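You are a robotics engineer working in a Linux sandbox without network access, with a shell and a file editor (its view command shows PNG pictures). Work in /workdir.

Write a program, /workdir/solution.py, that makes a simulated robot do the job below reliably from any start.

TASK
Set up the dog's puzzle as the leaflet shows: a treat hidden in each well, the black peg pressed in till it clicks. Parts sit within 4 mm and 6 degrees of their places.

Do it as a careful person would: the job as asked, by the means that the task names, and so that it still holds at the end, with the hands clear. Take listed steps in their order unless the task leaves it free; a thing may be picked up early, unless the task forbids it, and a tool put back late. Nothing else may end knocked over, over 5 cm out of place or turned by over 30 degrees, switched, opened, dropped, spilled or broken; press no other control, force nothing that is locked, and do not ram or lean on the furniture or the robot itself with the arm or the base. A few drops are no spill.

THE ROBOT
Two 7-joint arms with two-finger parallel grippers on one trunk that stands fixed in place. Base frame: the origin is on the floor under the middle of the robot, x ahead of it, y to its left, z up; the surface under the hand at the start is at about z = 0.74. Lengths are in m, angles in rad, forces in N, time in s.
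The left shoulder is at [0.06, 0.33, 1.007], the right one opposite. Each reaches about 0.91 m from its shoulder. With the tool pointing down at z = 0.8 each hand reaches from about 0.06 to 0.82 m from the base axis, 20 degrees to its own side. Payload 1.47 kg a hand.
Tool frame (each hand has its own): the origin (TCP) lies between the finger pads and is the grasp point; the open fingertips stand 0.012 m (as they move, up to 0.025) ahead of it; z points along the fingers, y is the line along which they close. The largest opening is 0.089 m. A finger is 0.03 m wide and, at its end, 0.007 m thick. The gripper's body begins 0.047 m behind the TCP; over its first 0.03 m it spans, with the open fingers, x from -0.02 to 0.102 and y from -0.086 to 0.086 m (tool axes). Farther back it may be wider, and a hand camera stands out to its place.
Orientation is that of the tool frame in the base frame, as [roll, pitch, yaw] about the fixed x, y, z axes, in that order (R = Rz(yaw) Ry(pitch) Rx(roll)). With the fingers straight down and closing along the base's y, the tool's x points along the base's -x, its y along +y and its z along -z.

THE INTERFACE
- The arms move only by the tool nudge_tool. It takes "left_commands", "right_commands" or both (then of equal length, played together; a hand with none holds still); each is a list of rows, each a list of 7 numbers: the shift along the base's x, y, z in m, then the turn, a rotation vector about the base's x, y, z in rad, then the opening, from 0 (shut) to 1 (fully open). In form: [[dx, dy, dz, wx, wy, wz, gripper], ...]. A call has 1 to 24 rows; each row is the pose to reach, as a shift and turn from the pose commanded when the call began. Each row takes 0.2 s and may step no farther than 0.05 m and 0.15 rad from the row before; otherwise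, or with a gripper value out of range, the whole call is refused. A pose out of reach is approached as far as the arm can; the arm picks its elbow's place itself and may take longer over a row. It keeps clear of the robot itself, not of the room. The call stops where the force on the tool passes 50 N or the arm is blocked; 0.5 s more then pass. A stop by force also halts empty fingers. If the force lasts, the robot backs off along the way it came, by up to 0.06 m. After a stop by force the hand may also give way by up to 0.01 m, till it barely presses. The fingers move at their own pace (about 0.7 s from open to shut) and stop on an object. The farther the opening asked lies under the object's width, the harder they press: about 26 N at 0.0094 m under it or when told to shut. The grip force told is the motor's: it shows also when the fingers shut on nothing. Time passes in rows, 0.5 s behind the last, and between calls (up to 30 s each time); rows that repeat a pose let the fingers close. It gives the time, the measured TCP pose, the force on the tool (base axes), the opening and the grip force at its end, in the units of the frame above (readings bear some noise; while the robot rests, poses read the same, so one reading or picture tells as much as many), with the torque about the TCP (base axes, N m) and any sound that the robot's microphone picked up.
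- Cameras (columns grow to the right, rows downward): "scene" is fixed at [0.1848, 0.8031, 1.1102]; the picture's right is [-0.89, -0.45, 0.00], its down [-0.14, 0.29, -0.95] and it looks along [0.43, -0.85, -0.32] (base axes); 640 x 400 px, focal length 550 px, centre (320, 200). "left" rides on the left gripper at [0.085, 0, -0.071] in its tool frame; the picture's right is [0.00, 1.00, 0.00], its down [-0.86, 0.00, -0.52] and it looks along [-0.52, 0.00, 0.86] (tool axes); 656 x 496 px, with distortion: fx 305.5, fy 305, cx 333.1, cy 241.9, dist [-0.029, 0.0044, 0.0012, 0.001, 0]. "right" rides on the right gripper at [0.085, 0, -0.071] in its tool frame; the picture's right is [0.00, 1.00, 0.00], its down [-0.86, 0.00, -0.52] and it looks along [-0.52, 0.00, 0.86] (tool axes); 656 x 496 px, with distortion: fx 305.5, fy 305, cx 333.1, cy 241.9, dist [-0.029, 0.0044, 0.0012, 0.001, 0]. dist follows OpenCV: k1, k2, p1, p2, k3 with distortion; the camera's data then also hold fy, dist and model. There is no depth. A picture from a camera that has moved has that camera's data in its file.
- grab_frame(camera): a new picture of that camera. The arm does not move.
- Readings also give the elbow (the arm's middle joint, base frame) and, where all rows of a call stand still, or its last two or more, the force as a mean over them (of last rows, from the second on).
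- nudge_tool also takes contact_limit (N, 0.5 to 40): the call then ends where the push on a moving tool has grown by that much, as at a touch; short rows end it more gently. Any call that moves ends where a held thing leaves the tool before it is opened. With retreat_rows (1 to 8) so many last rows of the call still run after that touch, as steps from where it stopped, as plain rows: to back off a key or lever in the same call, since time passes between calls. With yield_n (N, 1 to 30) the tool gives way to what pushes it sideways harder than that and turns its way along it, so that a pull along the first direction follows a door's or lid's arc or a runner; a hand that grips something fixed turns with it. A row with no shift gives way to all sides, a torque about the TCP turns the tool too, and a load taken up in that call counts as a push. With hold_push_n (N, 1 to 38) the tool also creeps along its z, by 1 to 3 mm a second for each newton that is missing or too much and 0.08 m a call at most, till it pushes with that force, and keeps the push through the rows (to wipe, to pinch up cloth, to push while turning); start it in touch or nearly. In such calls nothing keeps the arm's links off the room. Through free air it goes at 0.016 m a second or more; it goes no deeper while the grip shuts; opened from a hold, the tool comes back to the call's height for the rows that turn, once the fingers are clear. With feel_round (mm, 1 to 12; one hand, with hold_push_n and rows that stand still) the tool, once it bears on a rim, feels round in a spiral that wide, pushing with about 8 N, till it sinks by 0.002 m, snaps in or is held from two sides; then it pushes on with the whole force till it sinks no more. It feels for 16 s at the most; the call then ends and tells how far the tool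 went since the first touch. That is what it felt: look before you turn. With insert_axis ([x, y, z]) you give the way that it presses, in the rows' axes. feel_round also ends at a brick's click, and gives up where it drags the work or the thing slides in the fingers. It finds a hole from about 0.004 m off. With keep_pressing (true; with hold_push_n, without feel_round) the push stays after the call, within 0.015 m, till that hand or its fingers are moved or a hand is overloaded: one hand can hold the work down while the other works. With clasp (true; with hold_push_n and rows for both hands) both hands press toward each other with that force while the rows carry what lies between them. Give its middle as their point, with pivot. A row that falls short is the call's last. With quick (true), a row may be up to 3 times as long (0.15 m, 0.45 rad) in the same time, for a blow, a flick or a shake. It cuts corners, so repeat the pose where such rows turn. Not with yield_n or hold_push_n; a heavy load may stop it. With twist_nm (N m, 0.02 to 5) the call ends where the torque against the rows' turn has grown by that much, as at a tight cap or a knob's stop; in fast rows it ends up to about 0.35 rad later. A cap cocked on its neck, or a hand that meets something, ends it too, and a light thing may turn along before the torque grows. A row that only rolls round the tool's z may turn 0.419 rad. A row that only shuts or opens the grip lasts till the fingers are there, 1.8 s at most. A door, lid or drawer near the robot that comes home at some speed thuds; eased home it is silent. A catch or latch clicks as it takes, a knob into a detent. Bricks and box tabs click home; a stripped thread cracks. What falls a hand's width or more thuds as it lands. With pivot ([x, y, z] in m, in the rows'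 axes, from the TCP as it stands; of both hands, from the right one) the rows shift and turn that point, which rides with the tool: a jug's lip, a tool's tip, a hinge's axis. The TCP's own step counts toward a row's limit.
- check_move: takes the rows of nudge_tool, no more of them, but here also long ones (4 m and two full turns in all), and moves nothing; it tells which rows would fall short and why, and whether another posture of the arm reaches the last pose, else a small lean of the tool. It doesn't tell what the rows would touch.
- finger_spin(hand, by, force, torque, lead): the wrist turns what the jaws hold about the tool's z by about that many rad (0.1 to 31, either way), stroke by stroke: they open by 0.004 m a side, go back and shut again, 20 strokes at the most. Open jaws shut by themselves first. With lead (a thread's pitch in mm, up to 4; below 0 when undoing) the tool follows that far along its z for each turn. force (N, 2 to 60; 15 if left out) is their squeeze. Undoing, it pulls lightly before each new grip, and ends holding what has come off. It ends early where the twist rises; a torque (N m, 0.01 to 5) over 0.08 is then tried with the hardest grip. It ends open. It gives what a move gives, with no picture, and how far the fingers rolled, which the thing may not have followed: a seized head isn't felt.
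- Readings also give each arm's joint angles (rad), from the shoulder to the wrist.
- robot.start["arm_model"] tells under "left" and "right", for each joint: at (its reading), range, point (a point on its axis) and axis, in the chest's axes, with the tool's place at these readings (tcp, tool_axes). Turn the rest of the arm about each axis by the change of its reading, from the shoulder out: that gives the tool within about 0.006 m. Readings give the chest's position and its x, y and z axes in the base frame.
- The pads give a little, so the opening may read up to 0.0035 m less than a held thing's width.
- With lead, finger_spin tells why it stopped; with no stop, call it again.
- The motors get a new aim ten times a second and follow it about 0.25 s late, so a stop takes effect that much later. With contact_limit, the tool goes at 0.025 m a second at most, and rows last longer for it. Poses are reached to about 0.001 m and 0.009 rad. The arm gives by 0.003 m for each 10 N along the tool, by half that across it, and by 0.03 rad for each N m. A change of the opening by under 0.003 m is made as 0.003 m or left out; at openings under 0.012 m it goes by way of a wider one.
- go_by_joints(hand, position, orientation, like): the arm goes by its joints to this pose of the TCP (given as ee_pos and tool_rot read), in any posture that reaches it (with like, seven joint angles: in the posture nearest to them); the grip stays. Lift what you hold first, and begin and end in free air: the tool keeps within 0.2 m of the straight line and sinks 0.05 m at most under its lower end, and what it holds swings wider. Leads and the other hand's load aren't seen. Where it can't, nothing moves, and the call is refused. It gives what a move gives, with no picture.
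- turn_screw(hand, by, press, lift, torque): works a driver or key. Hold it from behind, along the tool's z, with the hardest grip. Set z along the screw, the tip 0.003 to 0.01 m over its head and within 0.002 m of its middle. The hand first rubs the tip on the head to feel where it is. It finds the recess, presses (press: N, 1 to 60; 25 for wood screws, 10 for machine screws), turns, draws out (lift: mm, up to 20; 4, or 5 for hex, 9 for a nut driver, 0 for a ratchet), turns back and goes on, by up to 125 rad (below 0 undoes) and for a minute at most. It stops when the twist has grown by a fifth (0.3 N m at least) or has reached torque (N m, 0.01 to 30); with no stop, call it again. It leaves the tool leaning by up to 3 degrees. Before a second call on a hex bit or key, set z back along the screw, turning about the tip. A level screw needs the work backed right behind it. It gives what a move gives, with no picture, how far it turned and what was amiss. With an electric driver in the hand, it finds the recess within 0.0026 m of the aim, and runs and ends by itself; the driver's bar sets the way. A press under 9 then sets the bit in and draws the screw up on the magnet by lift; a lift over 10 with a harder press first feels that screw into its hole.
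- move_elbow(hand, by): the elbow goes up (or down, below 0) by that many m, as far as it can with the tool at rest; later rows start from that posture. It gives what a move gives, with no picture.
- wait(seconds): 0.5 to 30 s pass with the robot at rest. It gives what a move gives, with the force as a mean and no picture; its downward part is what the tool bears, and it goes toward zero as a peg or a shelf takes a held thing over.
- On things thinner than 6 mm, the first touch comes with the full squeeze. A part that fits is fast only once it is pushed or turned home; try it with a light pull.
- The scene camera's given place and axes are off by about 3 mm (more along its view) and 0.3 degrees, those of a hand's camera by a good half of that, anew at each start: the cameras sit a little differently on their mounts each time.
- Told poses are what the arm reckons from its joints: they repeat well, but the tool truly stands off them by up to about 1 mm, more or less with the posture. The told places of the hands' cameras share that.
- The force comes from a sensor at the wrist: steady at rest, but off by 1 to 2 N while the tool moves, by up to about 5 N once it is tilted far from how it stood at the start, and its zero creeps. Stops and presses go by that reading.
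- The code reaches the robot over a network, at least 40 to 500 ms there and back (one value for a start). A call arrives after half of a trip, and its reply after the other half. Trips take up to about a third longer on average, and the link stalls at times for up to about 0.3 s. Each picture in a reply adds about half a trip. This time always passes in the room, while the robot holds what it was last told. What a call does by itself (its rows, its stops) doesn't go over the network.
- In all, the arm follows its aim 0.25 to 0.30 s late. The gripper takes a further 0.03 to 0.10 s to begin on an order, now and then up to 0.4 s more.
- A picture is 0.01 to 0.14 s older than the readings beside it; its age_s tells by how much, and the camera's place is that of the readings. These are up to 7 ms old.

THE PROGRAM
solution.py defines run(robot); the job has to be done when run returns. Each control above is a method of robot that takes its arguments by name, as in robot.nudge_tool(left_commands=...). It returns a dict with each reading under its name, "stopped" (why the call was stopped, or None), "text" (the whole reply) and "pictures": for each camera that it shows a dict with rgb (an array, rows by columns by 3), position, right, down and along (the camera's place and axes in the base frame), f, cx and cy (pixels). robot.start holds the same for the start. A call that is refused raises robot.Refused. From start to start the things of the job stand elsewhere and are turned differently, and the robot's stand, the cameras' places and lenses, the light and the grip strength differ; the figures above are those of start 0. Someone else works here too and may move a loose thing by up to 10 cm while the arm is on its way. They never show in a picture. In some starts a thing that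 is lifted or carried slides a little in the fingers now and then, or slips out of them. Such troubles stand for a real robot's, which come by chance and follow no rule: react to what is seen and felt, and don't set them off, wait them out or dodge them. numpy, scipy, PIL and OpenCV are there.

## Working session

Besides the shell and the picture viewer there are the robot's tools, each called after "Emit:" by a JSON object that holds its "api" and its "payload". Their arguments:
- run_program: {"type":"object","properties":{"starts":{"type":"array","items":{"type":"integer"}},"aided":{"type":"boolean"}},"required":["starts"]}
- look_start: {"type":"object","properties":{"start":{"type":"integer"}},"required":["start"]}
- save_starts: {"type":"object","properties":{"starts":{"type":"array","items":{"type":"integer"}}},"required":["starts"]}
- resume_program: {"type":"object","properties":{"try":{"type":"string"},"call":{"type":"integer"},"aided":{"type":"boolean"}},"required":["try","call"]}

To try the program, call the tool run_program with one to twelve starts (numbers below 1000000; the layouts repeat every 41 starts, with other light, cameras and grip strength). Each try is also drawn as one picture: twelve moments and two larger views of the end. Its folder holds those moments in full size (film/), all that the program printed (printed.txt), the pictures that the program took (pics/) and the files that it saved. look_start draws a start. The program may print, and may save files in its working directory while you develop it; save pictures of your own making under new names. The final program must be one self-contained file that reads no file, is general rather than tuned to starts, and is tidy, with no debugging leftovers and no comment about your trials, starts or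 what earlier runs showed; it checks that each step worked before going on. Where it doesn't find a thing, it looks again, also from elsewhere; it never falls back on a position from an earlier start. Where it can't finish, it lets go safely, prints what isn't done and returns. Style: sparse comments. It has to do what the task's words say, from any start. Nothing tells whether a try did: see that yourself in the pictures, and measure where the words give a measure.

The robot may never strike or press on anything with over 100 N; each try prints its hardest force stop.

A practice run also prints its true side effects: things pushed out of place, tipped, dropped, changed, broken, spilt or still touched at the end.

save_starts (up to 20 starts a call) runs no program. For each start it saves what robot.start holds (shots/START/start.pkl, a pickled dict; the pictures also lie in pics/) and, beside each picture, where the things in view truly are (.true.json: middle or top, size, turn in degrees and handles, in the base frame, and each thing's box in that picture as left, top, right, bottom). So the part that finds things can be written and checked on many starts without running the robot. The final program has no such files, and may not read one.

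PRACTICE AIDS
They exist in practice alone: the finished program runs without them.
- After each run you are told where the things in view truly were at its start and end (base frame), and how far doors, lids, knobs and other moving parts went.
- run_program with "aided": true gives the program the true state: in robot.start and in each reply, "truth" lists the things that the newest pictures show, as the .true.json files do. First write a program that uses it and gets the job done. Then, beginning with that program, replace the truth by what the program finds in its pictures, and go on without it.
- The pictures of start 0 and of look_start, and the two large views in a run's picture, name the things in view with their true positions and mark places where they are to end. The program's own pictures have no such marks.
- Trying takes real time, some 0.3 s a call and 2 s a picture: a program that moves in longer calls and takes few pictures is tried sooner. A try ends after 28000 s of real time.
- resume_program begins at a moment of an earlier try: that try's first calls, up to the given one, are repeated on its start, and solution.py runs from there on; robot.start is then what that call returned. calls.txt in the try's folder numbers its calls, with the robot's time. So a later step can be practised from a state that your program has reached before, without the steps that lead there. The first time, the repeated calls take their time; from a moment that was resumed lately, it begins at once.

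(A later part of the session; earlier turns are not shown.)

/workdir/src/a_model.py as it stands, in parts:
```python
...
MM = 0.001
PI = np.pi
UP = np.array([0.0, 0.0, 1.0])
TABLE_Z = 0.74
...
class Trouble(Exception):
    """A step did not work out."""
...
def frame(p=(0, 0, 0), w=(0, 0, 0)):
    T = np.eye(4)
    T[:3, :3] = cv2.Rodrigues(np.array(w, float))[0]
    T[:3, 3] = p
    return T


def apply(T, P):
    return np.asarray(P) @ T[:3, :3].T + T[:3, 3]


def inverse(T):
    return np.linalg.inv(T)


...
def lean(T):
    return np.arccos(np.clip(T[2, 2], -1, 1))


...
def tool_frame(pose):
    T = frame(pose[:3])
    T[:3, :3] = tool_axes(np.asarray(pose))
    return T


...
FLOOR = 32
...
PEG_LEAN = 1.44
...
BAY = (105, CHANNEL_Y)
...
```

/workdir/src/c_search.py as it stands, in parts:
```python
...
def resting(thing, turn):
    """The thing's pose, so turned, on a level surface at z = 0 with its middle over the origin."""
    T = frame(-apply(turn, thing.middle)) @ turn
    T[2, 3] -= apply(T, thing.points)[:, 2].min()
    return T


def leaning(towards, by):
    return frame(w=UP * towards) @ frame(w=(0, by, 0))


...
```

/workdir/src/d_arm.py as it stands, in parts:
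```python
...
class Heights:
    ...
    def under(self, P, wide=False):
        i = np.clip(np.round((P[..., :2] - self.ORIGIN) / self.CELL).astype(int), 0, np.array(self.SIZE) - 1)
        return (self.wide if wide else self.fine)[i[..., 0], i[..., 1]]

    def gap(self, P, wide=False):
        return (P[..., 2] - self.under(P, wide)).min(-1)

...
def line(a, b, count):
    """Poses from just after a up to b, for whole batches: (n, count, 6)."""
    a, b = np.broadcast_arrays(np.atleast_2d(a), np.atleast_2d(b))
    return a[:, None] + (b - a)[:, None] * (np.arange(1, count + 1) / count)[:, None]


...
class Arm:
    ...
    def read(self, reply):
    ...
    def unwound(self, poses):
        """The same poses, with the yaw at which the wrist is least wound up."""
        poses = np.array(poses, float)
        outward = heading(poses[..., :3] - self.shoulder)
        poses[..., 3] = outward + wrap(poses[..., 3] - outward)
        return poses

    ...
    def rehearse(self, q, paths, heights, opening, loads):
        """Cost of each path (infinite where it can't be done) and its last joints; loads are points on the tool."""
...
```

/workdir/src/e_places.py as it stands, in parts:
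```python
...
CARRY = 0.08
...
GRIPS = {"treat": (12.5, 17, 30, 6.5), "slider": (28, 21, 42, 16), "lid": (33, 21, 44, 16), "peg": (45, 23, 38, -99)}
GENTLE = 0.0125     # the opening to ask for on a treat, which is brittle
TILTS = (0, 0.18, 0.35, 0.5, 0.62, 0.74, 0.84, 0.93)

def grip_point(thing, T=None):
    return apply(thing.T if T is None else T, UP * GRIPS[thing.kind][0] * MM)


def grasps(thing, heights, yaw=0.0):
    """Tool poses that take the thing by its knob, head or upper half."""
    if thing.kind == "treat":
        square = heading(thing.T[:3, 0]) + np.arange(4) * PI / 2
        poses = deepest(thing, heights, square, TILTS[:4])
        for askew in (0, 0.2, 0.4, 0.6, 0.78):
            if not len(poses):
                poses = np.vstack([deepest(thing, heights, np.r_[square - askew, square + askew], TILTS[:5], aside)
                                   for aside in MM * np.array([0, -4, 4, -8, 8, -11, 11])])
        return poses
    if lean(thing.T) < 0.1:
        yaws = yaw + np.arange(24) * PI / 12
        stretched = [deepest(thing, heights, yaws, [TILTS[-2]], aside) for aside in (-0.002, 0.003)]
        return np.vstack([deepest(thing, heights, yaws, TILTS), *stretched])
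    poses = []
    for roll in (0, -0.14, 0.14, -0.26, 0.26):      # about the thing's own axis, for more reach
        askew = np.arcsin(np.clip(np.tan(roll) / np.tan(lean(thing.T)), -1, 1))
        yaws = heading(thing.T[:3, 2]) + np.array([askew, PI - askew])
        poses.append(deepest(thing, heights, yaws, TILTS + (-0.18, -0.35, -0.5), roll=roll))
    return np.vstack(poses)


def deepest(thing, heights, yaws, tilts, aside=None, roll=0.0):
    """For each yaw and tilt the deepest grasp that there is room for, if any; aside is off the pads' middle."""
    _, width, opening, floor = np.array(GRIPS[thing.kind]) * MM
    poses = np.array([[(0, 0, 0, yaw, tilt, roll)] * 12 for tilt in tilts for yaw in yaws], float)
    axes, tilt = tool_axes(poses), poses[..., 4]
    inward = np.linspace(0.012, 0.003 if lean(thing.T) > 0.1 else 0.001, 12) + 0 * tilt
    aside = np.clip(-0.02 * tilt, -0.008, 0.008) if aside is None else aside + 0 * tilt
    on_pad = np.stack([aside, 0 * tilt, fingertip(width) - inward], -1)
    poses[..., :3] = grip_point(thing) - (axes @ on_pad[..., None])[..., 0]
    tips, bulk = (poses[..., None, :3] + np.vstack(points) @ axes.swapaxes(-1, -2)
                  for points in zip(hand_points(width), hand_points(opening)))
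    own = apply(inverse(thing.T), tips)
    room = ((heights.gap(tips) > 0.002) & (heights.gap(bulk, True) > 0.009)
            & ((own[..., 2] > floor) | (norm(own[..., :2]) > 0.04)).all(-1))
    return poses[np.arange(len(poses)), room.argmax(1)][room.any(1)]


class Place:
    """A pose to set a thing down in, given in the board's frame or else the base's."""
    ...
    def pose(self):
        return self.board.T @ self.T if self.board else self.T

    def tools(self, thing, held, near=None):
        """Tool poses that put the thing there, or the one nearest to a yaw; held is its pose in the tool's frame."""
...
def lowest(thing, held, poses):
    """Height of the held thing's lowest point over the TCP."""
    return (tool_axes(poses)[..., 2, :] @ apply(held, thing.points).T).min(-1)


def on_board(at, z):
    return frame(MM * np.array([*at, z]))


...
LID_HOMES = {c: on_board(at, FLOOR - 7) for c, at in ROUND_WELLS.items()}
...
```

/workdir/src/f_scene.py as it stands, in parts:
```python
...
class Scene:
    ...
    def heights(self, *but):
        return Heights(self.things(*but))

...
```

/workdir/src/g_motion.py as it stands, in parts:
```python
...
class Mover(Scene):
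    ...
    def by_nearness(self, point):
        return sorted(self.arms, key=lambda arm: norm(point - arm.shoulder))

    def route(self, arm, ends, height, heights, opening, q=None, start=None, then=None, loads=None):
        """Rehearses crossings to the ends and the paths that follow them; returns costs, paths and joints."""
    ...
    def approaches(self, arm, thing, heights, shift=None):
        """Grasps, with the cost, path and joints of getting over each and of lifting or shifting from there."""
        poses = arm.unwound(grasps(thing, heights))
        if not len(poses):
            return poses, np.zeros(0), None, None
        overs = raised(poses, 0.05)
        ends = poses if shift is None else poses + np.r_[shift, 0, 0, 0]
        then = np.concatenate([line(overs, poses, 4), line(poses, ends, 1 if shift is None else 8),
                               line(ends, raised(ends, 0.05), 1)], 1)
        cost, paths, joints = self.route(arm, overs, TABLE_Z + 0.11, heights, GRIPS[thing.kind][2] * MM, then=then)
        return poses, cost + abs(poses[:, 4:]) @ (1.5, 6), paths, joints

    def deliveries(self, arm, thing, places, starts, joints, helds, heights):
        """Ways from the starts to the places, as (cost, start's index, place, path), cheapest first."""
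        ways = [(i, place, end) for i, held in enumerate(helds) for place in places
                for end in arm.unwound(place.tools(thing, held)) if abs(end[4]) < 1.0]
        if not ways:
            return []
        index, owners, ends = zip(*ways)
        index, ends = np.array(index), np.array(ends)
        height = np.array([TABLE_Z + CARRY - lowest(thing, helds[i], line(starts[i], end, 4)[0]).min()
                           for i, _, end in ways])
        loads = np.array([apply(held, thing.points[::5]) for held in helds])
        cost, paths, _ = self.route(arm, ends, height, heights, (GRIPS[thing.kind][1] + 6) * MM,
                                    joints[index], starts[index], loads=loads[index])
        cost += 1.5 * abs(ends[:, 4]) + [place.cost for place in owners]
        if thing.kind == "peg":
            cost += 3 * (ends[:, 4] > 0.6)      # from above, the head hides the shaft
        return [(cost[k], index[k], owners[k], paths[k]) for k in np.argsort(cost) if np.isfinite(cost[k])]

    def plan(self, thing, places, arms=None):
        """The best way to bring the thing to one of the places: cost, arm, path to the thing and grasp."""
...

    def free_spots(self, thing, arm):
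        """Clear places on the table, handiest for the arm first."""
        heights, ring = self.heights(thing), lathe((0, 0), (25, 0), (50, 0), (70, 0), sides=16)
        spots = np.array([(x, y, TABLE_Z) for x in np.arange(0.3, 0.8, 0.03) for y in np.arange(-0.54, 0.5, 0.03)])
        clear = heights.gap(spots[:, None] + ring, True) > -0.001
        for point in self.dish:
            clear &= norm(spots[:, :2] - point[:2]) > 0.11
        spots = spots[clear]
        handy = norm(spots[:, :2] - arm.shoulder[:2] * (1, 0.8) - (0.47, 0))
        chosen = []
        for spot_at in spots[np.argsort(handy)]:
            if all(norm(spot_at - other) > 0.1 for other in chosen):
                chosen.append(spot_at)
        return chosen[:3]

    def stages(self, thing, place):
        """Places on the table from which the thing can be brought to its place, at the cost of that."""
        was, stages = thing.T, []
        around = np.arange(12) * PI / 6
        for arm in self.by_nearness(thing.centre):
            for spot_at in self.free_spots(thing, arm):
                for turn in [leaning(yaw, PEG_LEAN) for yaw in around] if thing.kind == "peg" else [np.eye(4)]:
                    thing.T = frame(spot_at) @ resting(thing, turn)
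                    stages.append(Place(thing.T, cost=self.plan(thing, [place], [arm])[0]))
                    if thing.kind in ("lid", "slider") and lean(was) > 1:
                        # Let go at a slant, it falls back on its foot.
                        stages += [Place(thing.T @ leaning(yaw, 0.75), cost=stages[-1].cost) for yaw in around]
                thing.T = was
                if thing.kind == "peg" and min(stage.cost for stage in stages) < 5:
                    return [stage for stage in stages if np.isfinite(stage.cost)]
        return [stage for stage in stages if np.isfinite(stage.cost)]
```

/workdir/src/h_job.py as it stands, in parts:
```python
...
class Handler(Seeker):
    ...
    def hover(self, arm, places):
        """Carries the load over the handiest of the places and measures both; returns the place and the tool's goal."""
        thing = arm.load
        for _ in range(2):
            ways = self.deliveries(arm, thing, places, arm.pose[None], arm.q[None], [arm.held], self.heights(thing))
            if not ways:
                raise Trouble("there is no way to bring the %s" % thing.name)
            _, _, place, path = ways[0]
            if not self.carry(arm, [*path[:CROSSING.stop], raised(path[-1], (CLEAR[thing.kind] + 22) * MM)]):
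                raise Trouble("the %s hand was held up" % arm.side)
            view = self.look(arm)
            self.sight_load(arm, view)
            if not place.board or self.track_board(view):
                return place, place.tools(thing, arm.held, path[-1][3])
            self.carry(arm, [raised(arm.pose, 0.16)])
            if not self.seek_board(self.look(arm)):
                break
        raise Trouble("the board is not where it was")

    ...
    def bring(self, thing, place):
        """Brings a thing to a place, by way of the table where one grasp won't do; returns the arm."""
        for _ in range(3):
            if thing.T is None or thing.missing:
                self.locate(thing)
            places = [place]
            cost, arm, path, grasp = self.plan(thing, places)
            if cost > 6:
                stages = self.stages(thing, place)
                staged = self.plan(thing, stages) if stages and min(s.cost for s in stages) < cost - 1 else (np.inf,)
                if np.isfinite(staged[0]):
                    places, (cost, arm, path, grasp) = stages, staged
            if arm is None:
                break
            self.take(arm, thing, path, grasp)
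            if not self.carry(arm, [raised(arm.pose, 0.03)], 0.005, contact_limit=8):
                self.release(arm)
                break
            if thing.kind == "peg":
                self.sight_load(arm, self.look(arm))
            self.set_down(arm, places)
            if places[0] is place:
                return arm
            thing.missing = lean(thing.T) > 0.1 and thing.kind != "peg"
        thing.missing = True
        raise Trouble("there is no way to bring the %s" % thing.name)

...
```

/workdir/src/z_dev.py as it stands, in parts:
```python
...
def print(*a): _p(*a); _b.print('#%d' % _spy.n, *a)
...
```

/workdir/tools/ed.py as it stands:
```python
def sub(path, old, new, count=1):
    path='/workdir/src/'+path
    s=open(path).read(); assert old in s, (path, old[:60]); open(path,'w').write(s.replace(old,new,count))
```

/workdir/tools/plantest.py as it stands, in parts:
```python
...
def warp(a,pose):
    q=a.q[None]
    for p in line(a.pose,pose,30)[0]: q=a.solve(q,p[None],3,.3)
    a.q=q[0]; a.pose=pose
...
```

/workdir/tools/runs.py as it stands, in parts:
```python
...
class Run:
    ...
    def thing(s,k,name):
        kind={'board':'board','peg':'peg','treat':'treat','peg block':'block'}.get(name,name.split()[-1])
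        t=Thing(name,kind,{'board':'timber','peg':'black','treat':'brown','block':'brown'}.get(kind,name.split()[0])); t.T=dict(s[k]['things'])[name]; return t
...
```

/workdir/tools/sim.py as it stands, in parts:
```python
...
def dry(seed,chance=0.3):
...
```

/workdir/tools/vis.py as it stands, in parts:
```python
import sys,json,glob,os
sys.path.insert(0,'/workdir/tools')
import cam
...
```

View /workdir/view/a.png

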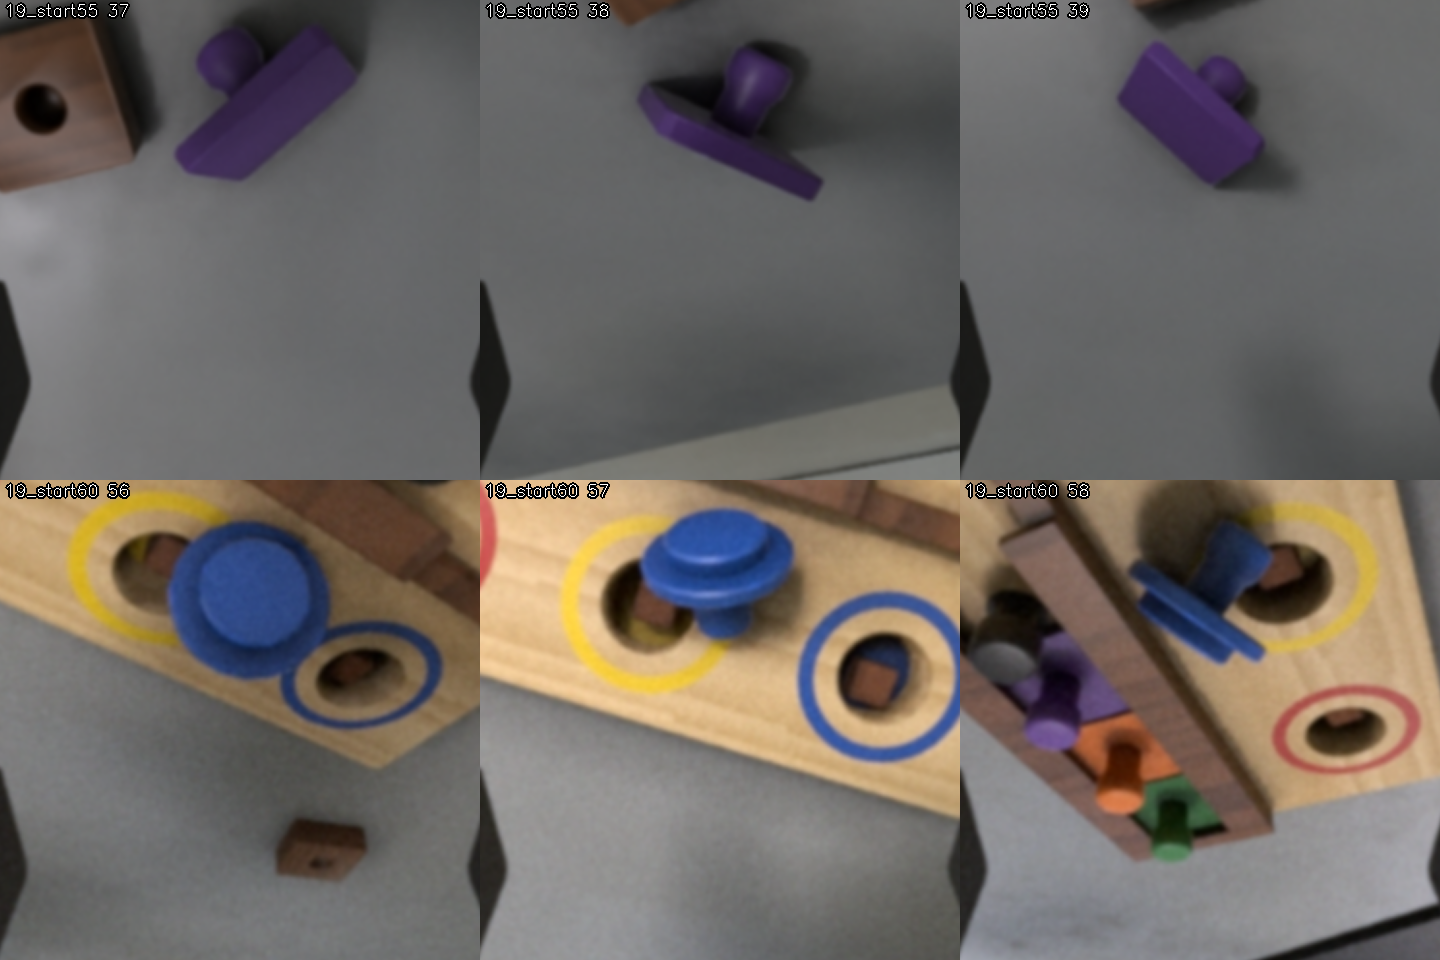

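```bash
cd /workdir && grep -n "GRIPS" src/*.py && cat > /tmp/e7.py <<'EOF'
import sys; sys.path.insert(0,'/workdir/tools')
from ed import sub
sub('e_places.py','''GENTLE = ''','''RIM_GRIPS = {"slider": (3.5, 56, 74, -99), "lid": (9.5, 52, 70, -99)}      # for when it lies on its knob
GENTLE = ''')
sub('e_places.py','''def grip_point(thing, T=None):
    return apply(thing.T if T is None else T, UP * GRIPS[thing.kind][0] * MM)
''','''def tipped(thing):
    return thing.kind in RIM_GRIPS and lean(thing.T) > 1.2


def grip_of(thing):
    return MM * np.array((RIM_GRIPS if tipped(thing) else GRIPS)[thing.kind])


def grip_point(thing, T=None):
    return apply(thing.T if T is None else T, UP * grip_of(thing)[0])
''')
sub('e_places.py','by its knob, head or upper half','by its knob, rim, head or upper half')
sub('e_places.py','np.array(GRIPS[thing.kind]) * MM','grip_of(thing)')
sub('g_motion.py','GRIPS[thing.kind][2] * MM','grip_of(thing)[2]')
sub('g_motion.py','(GRIPS[thing.kind][1] + 6) * MM','grip_of(thing)[1] + 0.006')
sub('h_job.py','np.array(GRIPS[thing.kind]) * MM','grip_of(thing)')
sub('h_job.py','''                staged = self.plan(thing, stages) if stages and min(s.cost for s in stages) < cost - 1 else (np.inf,)
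                if np.isfinite(staged[0]):
''','''                staged = self.plan(thing, [stage for stage in stages if stage.cost < cost - 1])
                if staged[0] < cost:
''')
s=open('/workdir/src/g_motion.py').read()
i=s.index('    def stages')
s=s[:i]+'''    def stages(self, thing, place):
        """Places on the table from which the thing can be brought to its place, at the cost of that."""
        was, stages = thing.T, []
        around = np.arange(12) * PI / 6
        # Let go at a slant, a tipped part falls back on its foot; failing that, it is laid where there is room.
        slants = {0.75: 0, 0.95: 0.7, 2.1: 6} if tipped(thing) else {}
        for arm in self.by_nearness(thing.centre):
            for spot_at in self.free_spots(thing, arm):
                for turn in [leaning(yaw, PEG_LEAN) for yaw in around] if thing.kind == "peg" else [np.eye(4)]:
                    thing.T = frame(spot_at) @ resting(thing, turn)
                    cost = self.plan(thing, [place], [arm])[0]
                    stages.append(Place(thing.T, cost=cost))
                    stages += [Place(thing.T @ leaning(yaw, by), cost=cost + slants[by])
                               for by in slants for yaw in around]
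                thing.T = was
                if thing.kind == "peg" and min(stage.cost for stage in stages) < 5:
                    return stages
        return stages
'''
open('/workdir/src/g_motion.py','w').write(s)
EOF
python /tmp/e7.py; cd tools; cat > t28.py <<'EOF'
"""plans for tipped parts in random places"""
from sim import *
def one(seed):
    J=dry(seed); rng=np.random.default_rng(seed)
    for a in J.arms:
        warp(a,np.array([.36,.46*np.sign(a.shoulder[1]),1,0,0,0])); a.parked_q=a.q
    kind=seed%2; t=(J.lids['blue'],J.sliders['purple'])[kind]; place=(Place(LID_HOMES['blue'],J.board),Place(on_board(BAY,FLOOR),J.board,PI))[kind]
    start=t.centre; H=J.heights(t)
    while True:
        p=start+(place.pose()[:3,3]-start)*rng.uniform(0,1)+rng.normal(0,.03,3); p[2]=H.under(p)
        T=frame(p)@resting(t,leaning(rng.uniform(-PI,PI),2.1)@frame(w=UP*PI/2*rng.integers(2)))
        if H.gap(apply(T,t.points))>-.0005 and np.ptp(H.under(apply(T,t.points)))<.001: break
    t.T=T; t0=time.process_time()
    st=J.stages(t,place); c,arm,path,g=J.plan(t,[s for s in st if np.isfinite(s.cost)])
    end=''
    if arm:
        q=arm.rehearse(arm.q,path[None],H,.07,np.zeros((1,1,3)))[1]
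        w=J.deliveries(arm,t,[s for s in st if np.isfinite(s.cost)],path[None,-1],q,[inverse(tool_frame(g))@T],H)
        end='lean %.2f end %s'%(lean(w[0][2].T),w[0][3][-1]) if w else 'none'
    return '%d %s %s cost %.1f %s %s cpu %.0f'%(seed,t.kind,t.centre,c,g if g is None else g[3:],end,time.process_time()-t0)
if __name__=='__main__':
    from multiprocessing import Pool
    for o in Pool(2).imap(one,eval(sys.argv[1])): print(o,flush=True)
EOF
timeout 560 python t28.py "range(40)"
```

```text
src/e_places.py:8:GRIPS = {"treat": (12.5, 17, 30, 6.5), "slider": (28, 21, 42, 16), "lid": (33, 21, 44, 16), "peg": (45, 23, 38, -99)}
src/e_places.py:14:    return apply(thing.T if T is None else T, UP * GRIPS[thing.kind][0] * MM)
src/e_places.py:41:    _, width, opening, floor = np.array(GRIPS[thing.kind]) * MM
src/g_motion.py:77:        cost, paths, joints = self.route(arm, overs, TABLE_Z + 0.11, heights, GRIPS[thing.kind][2] * MM, then=then)
src/g_motion.py:91:        cost, paths, _ = self.route(arm, ends, height, heights, (GRIPS[thing.kind][1] + 6) * MM,
src/h_job.py:135:    return arm.opening > max(arm.width + 0.0018, (GRIPS[thing.kind][1] - 7) * MM)
src/h_job.py:141:        _, width, opening, _ = np.array(GRIPS[thing.kind]) * MM
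0 lid [0.56 0.17 0.76] cost 4.8 [ 1.97 -0.18  0.  ] lean 0.95 end [0.54 0.35 0.77 1.57 0.97 0.  ] cpu 56
1 slider [ 0.73 -0.19  0.76] cost 4.4 [-1.18 -0.35  0.  ] lean 0.95 end [ 0.66 -0.2   0.77 -1.57  0.8   0.  ] cpu 53multiprocessing.pool.RemoteTraceback: 
"""
Traceback (most recent call last):
  File "/workdir/tools/t28.py", line 4, in one
    J=dry(seed); rng=np.random.default_rng(seed)
  File "/workdir/tools/sim.py", line 80, in dry
    s=seed%20; W=world(s); bot=Bot(W.robot.start); J=Dry(bot); bot.job=J; J.rng=np.random.default_rng(seed); J.asked=set(); J.chance=chance; J.notes=[]
                 ~~~~~^^^
  File "/workdir/tools/plantest.py", line 17, in world
    f=[x for v in V for x in spot(J.peg,v.without(J.board.solid())) if norm(apply(x[1],J.peg.middle)-t['centre'])<.03]
                             ~~~~^^^^^^^^^^^^^^^^^^^^^^^^^^^^^^^^^^
  File "/workdir/solution.py", line 499, in spot
    for there, area in glimpses(thing, view, DISH_FLOOR if thing.kind == "treat" else 0):
                       ~~~~~~~~^^^^^^^^^^^^^^^^^^^^^^^^^^^^^^^^^^^^^^^^^^^^^^^^^^^^^^^^^
  File "/workdir/tools/sim.py", line 86, in <lambda>
    vis.calibrate=lambda b,v:(np.zeros(6),1); vis.spot_leaflet=lambda v:None; vis.glimpses=lambda t,*a:[(J.true,1)]
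                                                                                                         ^^^^^^
AttributeError: 'Dry' object has no attribute 'true'
"""

The above exception was the direct cause of the following exception:

Traceback (most recent call last):
  File "/workdir/tools/t28.py", line 23, in <module>
    for o in Pool(2).imap(one,eval(sys.argv[1])): print(o,flush=True)
             ~~~~~~~~~~~~^^^^^^^^^^^^^^^^^^^^^^^
AttributeError: 'Dry' object has no attribute 'true'
```

```bash
cd /workdir && cat > /tmp/e8.py <<'EOF'
import sys; sys.path.insert(0,'/workdir/tools')
from ed import sub
s=open('/workdir/src/g_motion.py').read()
i=s.index('    def deliveries'); j=s.index('    def free_spots')
s=s[:i]+'''    def delivery(self, arm, thing, places, starts, heights):
        """The cheapest way on from one of the starts, each (cost, pose, joints, held): cost, index, place and path."""
        steep = 3 * (thing.kind == "peg")       # seen from above, its head hides its shaft
        ways = sorted(((start[0] + place.cost + 1.5 * abs(end[4]) + steep * (end[4] > 0.6), i, place, end)
                       for i, start in enumerate(starts) for place in places
                       for end in arm.unwound(place.tools(thing, start[3])) if -0.75 < end[4] < 1.0),
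                      key=lambda way: way[0])
        best = (np.inf, None, None, None)
        for first in range(0, len(ways), 200):
            cost, index, owners, ends = map(np.array, zip(*ways[first:first + 200]))
            if cost[0] + 0.8 >= best[0]:
                break
            _, poses, joints, helds = map(np.array, zip(*(starts[i] for i in index)))
            low = [lowest(thing, held, way).min() for held, way in zip(helds, line(poses, ends, 4))]
            loads = np.array([apply(held, thing.points[::5]) for held in helds])
            more, paths, _ = self.route(arm, ends, TABLE_Z + CARRY - np.array(low), heights,
                                        grip_of(thing)[1] + 0.006, joints, poses, loads=loads)
            k = (cost + more).argmin()
            if cost[k] + more[k] < best[0]:
                best = (cost[k] + more[k], index[k], owners[k], paths[k])
        return best

    def plan(self, thing, places, arms=None):
        """The best way to bring the thing to one of the places: cost, arm, path to the thing and grasp."""
        heights, best = self.heights(thing), (np.inf, None, None, None)
        for arm in arms or self.by_nearness(thing.centre):
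            if best[0] < 3:
                break
            poses, cost, paths, joints = self.approaches(arm, thing, heights)
            usable = np.flatnonzero(np.isfinite(cost))
            starts = [(cost[k], paths[k, -1], joints[k], inverse(tool_frame(poses[k])) @ thing.T) for k in usable]
            total, i, _, _ = self.delivery(arm, thing, places, starts, heights)
            if total < best[0]:
                best = (total, arm, paths[usable[i]], poses[usable[i]])
        return best

'''+s[j:]
open('/workdir/src/g_motion.py','w').write(s)
sub('h_job.py','''            ways = self.deliveries(arm, thing, places, arm.pose[None], arm.q[None], [arm.held], self.heights(thing))
            if not ways:
                raise Trouble("there is no way to bring the %s" % thing.name)
            _, _, place, path = ways[0]
''','''            _, _, place, path = self.delivery(arm, thing, places, [(0, arm.pose, arm.q, arm.held)], self.heights(thing))
            if place is None:
                raise Trouble("there is no way to bring the %s" % thing.name)
''')
s=open('/workdir/tools/t28.py').read()
s=s.replace("J=dry(seed);","keep=vis.glimpses,vis.spot_leaflet; J=dry(seed); vis.glimpses,vis.spot_leaflet=keep;").replace("w=J.deliveries(arm,t,[s for s in st if np.isfinite(s.cost)],path[None,-1],q,[inverse(tool_frame(g))@T],H)","w=J.delivery(arm,t,[s for s in st if np.isfinite(s.cost)],[(0,path[-1],q[0],inverse(tool_frame(g))@T)],H)").replace("(lean(w[0][2].T),w[0][3][-1]) if w else","(lean(w[2].T),w[3][-1]) if w[2] else")
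open('/workdir/tools/t28.py','w').write(s)
EOF
python /tmp/e8.py; cd tools; timeout 560 python t28.py "range(40)"
```

```text
0 lid [0.56 0.17 0.76] cost 4.8 [ 1.97 -0.18  0.  ] lean 0.95 end [0.54 0.35 0.77 1.57 0.97 0.  ] cpu 20
1 slider [ 0.73 -0.19  0.76] cost 4.4 [-1.18 -0.35  0.  ] lean 0.95 end [ 0.66 -0.2   0.77 -1.57  0.8   0.  ] cpu 20
2 lid [0.6  0.1  0.76] cost 7.9 [-2.59  0.93  0.26] lean 0.75 end [ 0.35 -0.18  0.77 -3.14 -0.44  0.  ] cpu 16
3 slider [ 0.46 -0.51  0.76] cost 4.5 [0.59 0.62 0.  ] lean 0.95 end [ 0.6  -0.41  0.77  1.57 -0.53  0.  ] cpu 18
4 lid [ 0.53 -0.13  0.79] cost 4.2 [ 0.67 -0.18  0.  ] lean 0.95 end [ 0.57 -0.36  0.77  1.57  0.97 -0.  ] cpu 31
5 slider [ 0.54 -0.33  0.76] cost 4.2 [ 0.96 -0.18  0.  ] lean 0.95 end [ 0.6  -0.37  0.76  1.57  0.97  0.  ] cpu 19
6 lid [0.65 0.05 0.79] cost 4.6 [-2.05  0.62  0.  ] lean 0.95 end [ 0.54  0.27  0.77 -1.57 -0.53  0.  ] cpu 26
7 slider [ 0.63 -0.25  0.76] cost 4.4 [-1.26 -0.18  0.  ] lean 0.95 end [ 0.6  -0.38  0.76 -1.57  0.97 -0.  ] cpu 21
8 lid [0.62 0.19 0.76] cost 4.3 [-1.63 -0.18  0.  ] lean 0.95 end [ 0.54  0.27  0.77 -2.09  0.97 -0.  ] cpu 24
9 slider [ 0.73 -0.07  0.76] cost 4.5 [-1.35  0.84  0.  ] lean 0.75 end [ 0.53 -0.3   0.77 -3.67 -0.51  0.  ] cpu 19
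10 lid [0.46 0.08 0.76] cost 4.5 [ 2.72 -0.18  0.  ] lean 0.95 end [0.45 0.33 0.77 2.09 0.97 0.  ] cpu 25
11 slider [ 0.5  -0.27  0.76] cost 5.2 [0.93 0.62 0.  ] lean 0.95 end [ 0.45 -0.32  0.77  1.05 -0.53 -0.  ] cpu 21
12 lid [ 0.67 -0.    0.76] cost 4.7 [-0.94 -0.18  0.  ] lean 0.95 end [ 0.54  0.27  0.77 -0.    0.97 -0.  ] cpu 24
13 slider [ 0.75 -0.08  0.76] cost 9.2 [0.37 0.18 0.  ] lean 2.10 end [ 0.45 -0.3   0.77 -1.57  0.18 -0.  ] cpu 14
14 lid [ 0.54 -0.23  0.79] cost 4.1 [ 0.89 -0.18  0.  ] lean 0.95 end [ 0.6  -0.42  0.77  1.57  0.97 -0.  ] cpu 26
15 slider [ 0.67 -0.13  0.76] cost 6.3 [0.47 0.84 0.  ] lean 0.75 end [ 0.66  0.4   0.77  1.57 -0.51  0.  ] cpu 18
16 lid [ 0.58 -0.01  0.79] cost 4.4 [-2.38  0.84  0.  ] lean 0.75 end [ 0.54  0.26  0.77 -1.05 -0.51  0.  ] cpu 23
17 slider [ 0.69 -0.25  0.76] cost 4.3 [1.6  0.62 0.  ] lean 0.95 end [ 0.54 -0.41  0.77  1.05 -0.53  0.  ] cpu 21
18 lid [0.55 0.15 0.76] cost 4.8 [ 2.95 -0.18  0.  ] lean 0.95 end [ 0.51 -0.27  0.77  2.09  0.97 -0.  ] cpu 24
19 slider [ 0.62 -0.07  0.79] cost 5.6 [-0.24 -0.18  0.  ] lean 0.95 end [ 0.54 -0.28  0.76  2.09  0.97 -0.  ] cpu 24
20 lid [0.45 0.31 0.76] cost 4.7 [-0.57 -0.18  0.  ] lean 0.95 end [ 0.51  0.27  0.77 -2.09  0.97 -0.  ] cpu 26
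21 slider [ 0.63 -0.25  0.76] cost 4.8 [1.24 0.84 0.  ] lean 0.75 end [ 0.6  -0.38  0.77  1.57 -0.51 -0.  ] cpu 19
22 lid [0.44 0.17 0.76] cost 4.6 [2.89 0.62 0.  ] lean 0.95 end [ 0.54  0.27  0.77  3.14 -0.53 -0.  ] cpu 26
23 slider [ 0.57 -0.23  0.76] cost inf None  cpu 13
24 lid [0.76 0.15 0.76] cost 7.3 [ 0.56 -0.18 -0.26] lean 0.95 end [0.54 0.39 0.77 2.09 0.99 0.  ] cpu 20
25 slider [ 0.52 -0.42  0.76] cost 6.3 [-3.05 -0.18 -0.14] lean 0.95 end [ 0.54 -0.47  0.77 -2.09  0.98 -0.  ] cpu 18
26 lid [0.38 0.06 0.76] cost 4.5 [ 1.97 -0.18  0.  ] lean 0.95 end [0.45 0.33 0.77 2.09 0.97 0.  ] cpu 27
27 slider [ 0.65 -0.27  0.76] cost 5.3 [ 2.71 -0.18  0.  ] lean 0.95 end [ 0.52 -0.36  0.76  2.62  0.97  0.  ] cpu 18
28 lid [0.64 0.13 0.79] cost 4.5 [-1.07 -0.18  0.  ] lean 0.95 end [ 0.54  0.39  0.77 -1.57  0.97  0.  ] cpu 26
29 slider [ 0.73 -0.46  0.76] cost 4.3 [0.81 0.84 0.  ] lean 0.75 end [ 0.69 -0.2   0.77  1.57 -0.51  0.  ] cpu 17
30 lid [0.61 0.25 0.76] cost 4.5 [ 1.78 -0.18  0.  ] lean 0.95 end [ 0.6   0.36  0.77  1.57  0.97 -0.  ] cpu 24
31 slider [ 0.84 -0.41  0.76] cost 9.4 [0.57 0.5  0.  ] lean 2.10 end [ 0.45 -0.41  0.78  1.57  0.5   0.  ] cpu 16
32 lid [0.62 0.07 0.76] cost 4.3 [ 1.17 -0.18  0.  ] lean 0.95 end [ 0.42 -0.27  0.77  0.    0.97  0.  ] cpu 23
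33 slider [ 0.4  -0.26  0.76] cost 4.7 [ 0.56 -0.18  0.  ] lean 0.95 end [ 0.53  0.27  0.76 -0.    0.97  0.  ] cpu 23
34 lid [0.82 0.57 0.76] cost 9.3 [-0.1  0.5  0. ] lean 2.10 end [ 0.6   0.2   0.78 -1.57  0.5   0.  ] cpu 16
35 slider [ 0.42 -0.2   0.76] cost 6.5 [-3.24 -0.5  -0.26] lean 0.75 end [ 0.66  0.38  0.77 -1.57  0.87 -0.  ] cpu 14
36 lid [0.49 0.14 0.76] cost 4.4 [-1.99  0.62  0.  ] lean 0.95 end [ 0.57  0.18  0.77 -2.09 -0.53 -0.  ] cpu 21
37 slider [ 0.57 -0.26  0.76] cost 4.8 [-1.14 -0.35  0.  ] lean 0.95 end [ 0.57 -0.35  0.77 -1.57  0.8   0.  ] cpu 20
38 lid [0.56 0.21 0.76] cost 5.4 [-1.04  0.74  0.  ] lean 0.95 end [ 0.51  0.21  0.77 -2.09 -0.41 -0.  ] cpu 25
39 slider [ 0.47 -0.27  0.76] cost 4.8 [ 1.66 -0.18  0.  ] lean 0.95 end [ 0.45 -0.46  0.77  1.05  0.97 -0.  ] cpu 22
```

```bash
cd /workdir; ls; ls src tools old; wc -l src/*; cat tools/build.sh; cat src/z_dev.py
```

```text
old
pics
runs
shots
solution.py
src
start0
tools
view
old:
solution_run016.py
src1
src2
src3
src4
src5

src:
a_model.py
b_vision.py
c_search.py
d_arm.py
e_places.py
f_scene.py
g_motion.py
h_job.py
z_dev.py

tools:
base.py
build.sh
bystanders.py
caltest.py
cam.py
dims.py
ed.py
kin.py
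lay.py
lg.sh
pegset.py
plantest.py
pv.py
runs.py
shapefit.py
show.py
sim.py
spottest.py
strayset.py
t1.py
t10.py
t11.py
t12.py
t13.py
t14.py
t15.py
t16.py
t17.py
t18.py
t19.py
t2.py
t20.py
t21.py
t22.py
t23.py
t24.py
t25.py
t26.py
t27.py
t28.py
t3.py
t4.py
t5.py
t6.py
t7.py
t8.py
t9.py
vis.py
wellset.py
why.py
  170 src/a_model.py
  201 src/b_vision.py
  186 src/c_search.py
  230 src/d_arm.py
  125 src/e_places.py
  211 src/f_scene.py
  148 src/g_motion.py
  465 src/h_job.py
  105 src/z_dev.py
 1841 total
#!/bin/bash
cd /workdir
if [ "$1" = final ]; then cat src/[a-y]_*.py > solution.py; else cat src/[a-z]_*.py > solution.py; fi
python -m py_compile solution.py && wc -l solution.py; rm -rf __pycache__


# ======== dev tail
import time as _time, sys as _sys, pickle as _pickle
np.set_printoptions(precision=2, suppress=True, linewidth=220)
_looks = []
_log = open('log.txt', 'w')
import builtins as _b
def _p(*a): _b.print(*a, file=_log, flush=True)
def print(*a): _p(*a); _b.print('#%d' % _spy.n, *a)
_DROP = ({'treat': .2, 'slider': .2, 'lid': .25, 'peg': .3}, 2, (.15, .95))
class _Spy:
    def __init__(s, r):
        s.r, s.start, s.Refused, s.n, s.truth, s.t, s.k = r, r.start, r.Refused, 0, r.start.get('truth'), 0, 0
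        s.drops, s.rng = 0, np.random.default_rng(int(r.start['pictures']['scene']['rgb'].sum()))
    def __getattr__(s, name):
        def call(**k):
            f = _sys._getframe(1); chain = []
            while f and len(chain) < 2:
                n = f.f_code.co_name
                if not n.startswith(('<', '_')) and n not in ('nudge', 'follow', 'move', 'look', 'carry', 'go', 'lookouts', 'push'): chain.append(n)
                f = f.f_back
            s.n += 1; chain = '<'.join(chain)
            key = [a for a in k if a.endswith('commands')]
            arm = key and _job and getattr(_job, key[0].split('_')[0])
            if _DROP and arm and arm.load and chain.startswith('hover<set_down') and len(k[key[0]]) > 5 and _spy.drops < _DROP[1] and s.rng.random() < _DROP[0].get(arm.load.kind, 0):
                rows = k[key[0]]; cut = int(len(rows) * s.rng.uniform(*_DROP[2])); rows = [list(r) for r in rows[:cut + 2]]; s.drops += 1
                for r in rows[cut:]: r[6] = (arm.opening + 0.02) / arm.widest
                s.r.nudge_tool(**{key[0]: rows}); s.r.nudge_tool(**{key[0]: [[0, 0, 0, 0, 0, 0, rows[-1][6]]] * 2}); s.n += 2
                o = s.r.nudge_tool(**{key[0]: [[0] * 6 + [arm.width / arm.widest]] * 2}); o['stopped'] = 'DEV DROP ' + arm.load.name
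            else: o = getattr(s.r, name)(**k)
            if o.get('truth'): s.truth = o['truth']
            side = k.get('hand') or k.get('camera') or ('left' if 'left_commands' in k else 'right')
            opts = {a: b for a, b in k.items() if not a.endswith('commands') and a not in ('position', 'orientation', 'like')}
            if name == 'grab_frame': s.k += 1; s.chain = chain; _p('#%d LOOK %d %s %s' % (s.n, s.k, side, chain))
            else:
                extra = {a: b for a, b in o.items() if not a.startswith(('left', 'right', 'chest', 'stopped in')) and a not in ('text', 'pictures', 'time', 'truth') and b}
                if 'stopped' in extra: extra['stopped'] = extra['stopped'].split('; the commanded')[0]
                _p('#%d t%.0f %s %s' % (s.n, o['time'], side[0], chain), opts or '', np.array(o[side + '_ee_pos']) * 1000, 'F', o[side + '_force'], 'op %.1f/%.0f' % (o[side + '_opening'] * 1000, o[side + '_grip_force']), extra or '', np.array(o[side + '_joint angles']) if name != 'nudge_tool' or extra or abs(o[side + '_joint angles'][2]) > .45 else '')
            return o
        return call
_NAMES = {'board': 'puzzle board', 'treat': 'dog treat', 'peg': 'locking peg'}
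def _cmp(thing, T=None):
    T = thing.T if T is None else T
    if T is None: return 'None'
    c = apply(T, thing.middle)
    out = '%s %s yaw %.1f lean %.1f' % (thing.name, c * 1000, np.degrees(heading(T[:3, 0])), np.degrees(lean(T)))
    ts = [t for t in (_spy.truth or []) if t['name'] == _NAMES.get(thing.name, thing.name)]
    if ts:
        t = min(ts, key=lambda t: norm(c - t['centre']))
        out += ' | err %s yaw %s tilt %s' % ((c - t['centre']) * 1000, t['yaw'], t['tilt'])
    return out
def _after(name, show):
    f = getattr(Job, name)
    def _g(self, *a, **k):
        global _job; _job = self
        try: r = f(self, *a, **k)
        except Trouble: _p('   ', name, 'FAILED', _last, _best); raise
        text = show(self, r, *a)
        if text: _p('   ', name, text)
        return r
    setattr(Job, name, _g)
_fit, _best_fit, _look, _last, _best, _job = fit, best_fit, Arm.look, '', '', None
def fit(thing, *a, **k):
    global _last
    r = _fit(thing, *a, **k); _last = '(%.2f)' % r[1]; return r
def best_fit(*a, **k):
    global _best
    r = _best_fit(*a, **k); _best = '[%.2f]' % r[0]; return r
def _l(arm, reply=None):
    v = _look(arm, reply)
    if reply is None:
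        _looks.append(dict(side=arm.side, tool=arm.tool, opening=arm.opening, mount=arm.mount, grey=arm.grey, truth=_spy.truth, chain=_spy.chain, n=_spy.n,
                           things=[(t.name, t.T) for t in _job.things()] if _job else [], load=arm.load and arm.load.name, held=arm.held))
    return v
Arm.look = _l
_after('sight', lambda J, r, thing, *a: '%s %s %s' % (r, _best, _cmp(thing)))
_after('holds_treat', lambda J, r, v, c: '%s %s %s' % (r, c, _sq))
_after('note_stray', lambda J, r, v: '%s %s' % (_sq, [_cmp(t) for t in J.treats if t in J.riding]))
_after('count_treats', lambda J, r: '%s %d' % (sorted(J.filled), len(J.treats)))
_squares, _support, _sq, _sup = squares, support, '', ''
def squares(*a):
    global _sq
    r = _squares(*a); _sq = '<%.2f>' % r[0].max(); return r
def support(*a):
    global _sup
    r = _support(*a); _sup = '{%.2f}' % r; return r
_after('sight_load', lambda J, r, arm, view: '%s grip %s axis %s %s' % (_last, grip_point(arm.load, arm.held) * 1000, arm.held[:3, 2], _cmp(arm.load)))
_after('track_board', lambda J, r, *a: '%s %s %s' % (_last, _sup, _cmp(J.board)))
_after('examine', lambda J, r, thing, T: '%s %s %s' % (r, _best, _cmp(thing)))
_after('lid_shows', lambda J, r, v, lid: '%s %s' % (r, _cmp(lid)))
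_after('peg_in_hole', lambda J, r: '%s %s %s' % (r, _best, _cmp(J.peg)))
_after('calibrate', lambda J, r, arm: str(arm.mount * 1000))
_after('park', lambda J, r, arm: '')
_after('survey', lambda J, r: '\n      '.join(['%.2f ' % t.score + _cmp(t) for t in J.things()]))
_after('plan', lambda J, r, thing, places, arms=None: '' if arms else '%s %s cost %.2f %s' % (r[1] and r[1].side, thing.name, r[0], r[3]))
_after('stages', lambda J, r, *a: str(np.sort([s.cost for s in r])[:12]))
_run = run
def run(robot):
    global _spy
    _spy = _Spy(robot); t0 = _time.time()
    try: _run(_spy)
    finally:
        _pickle.dump(_looks, open('looks.pkl', 'wb'))
        print('real %.0f cpu %.0f' % (_time.time() - t0, _time.process_time()))
```

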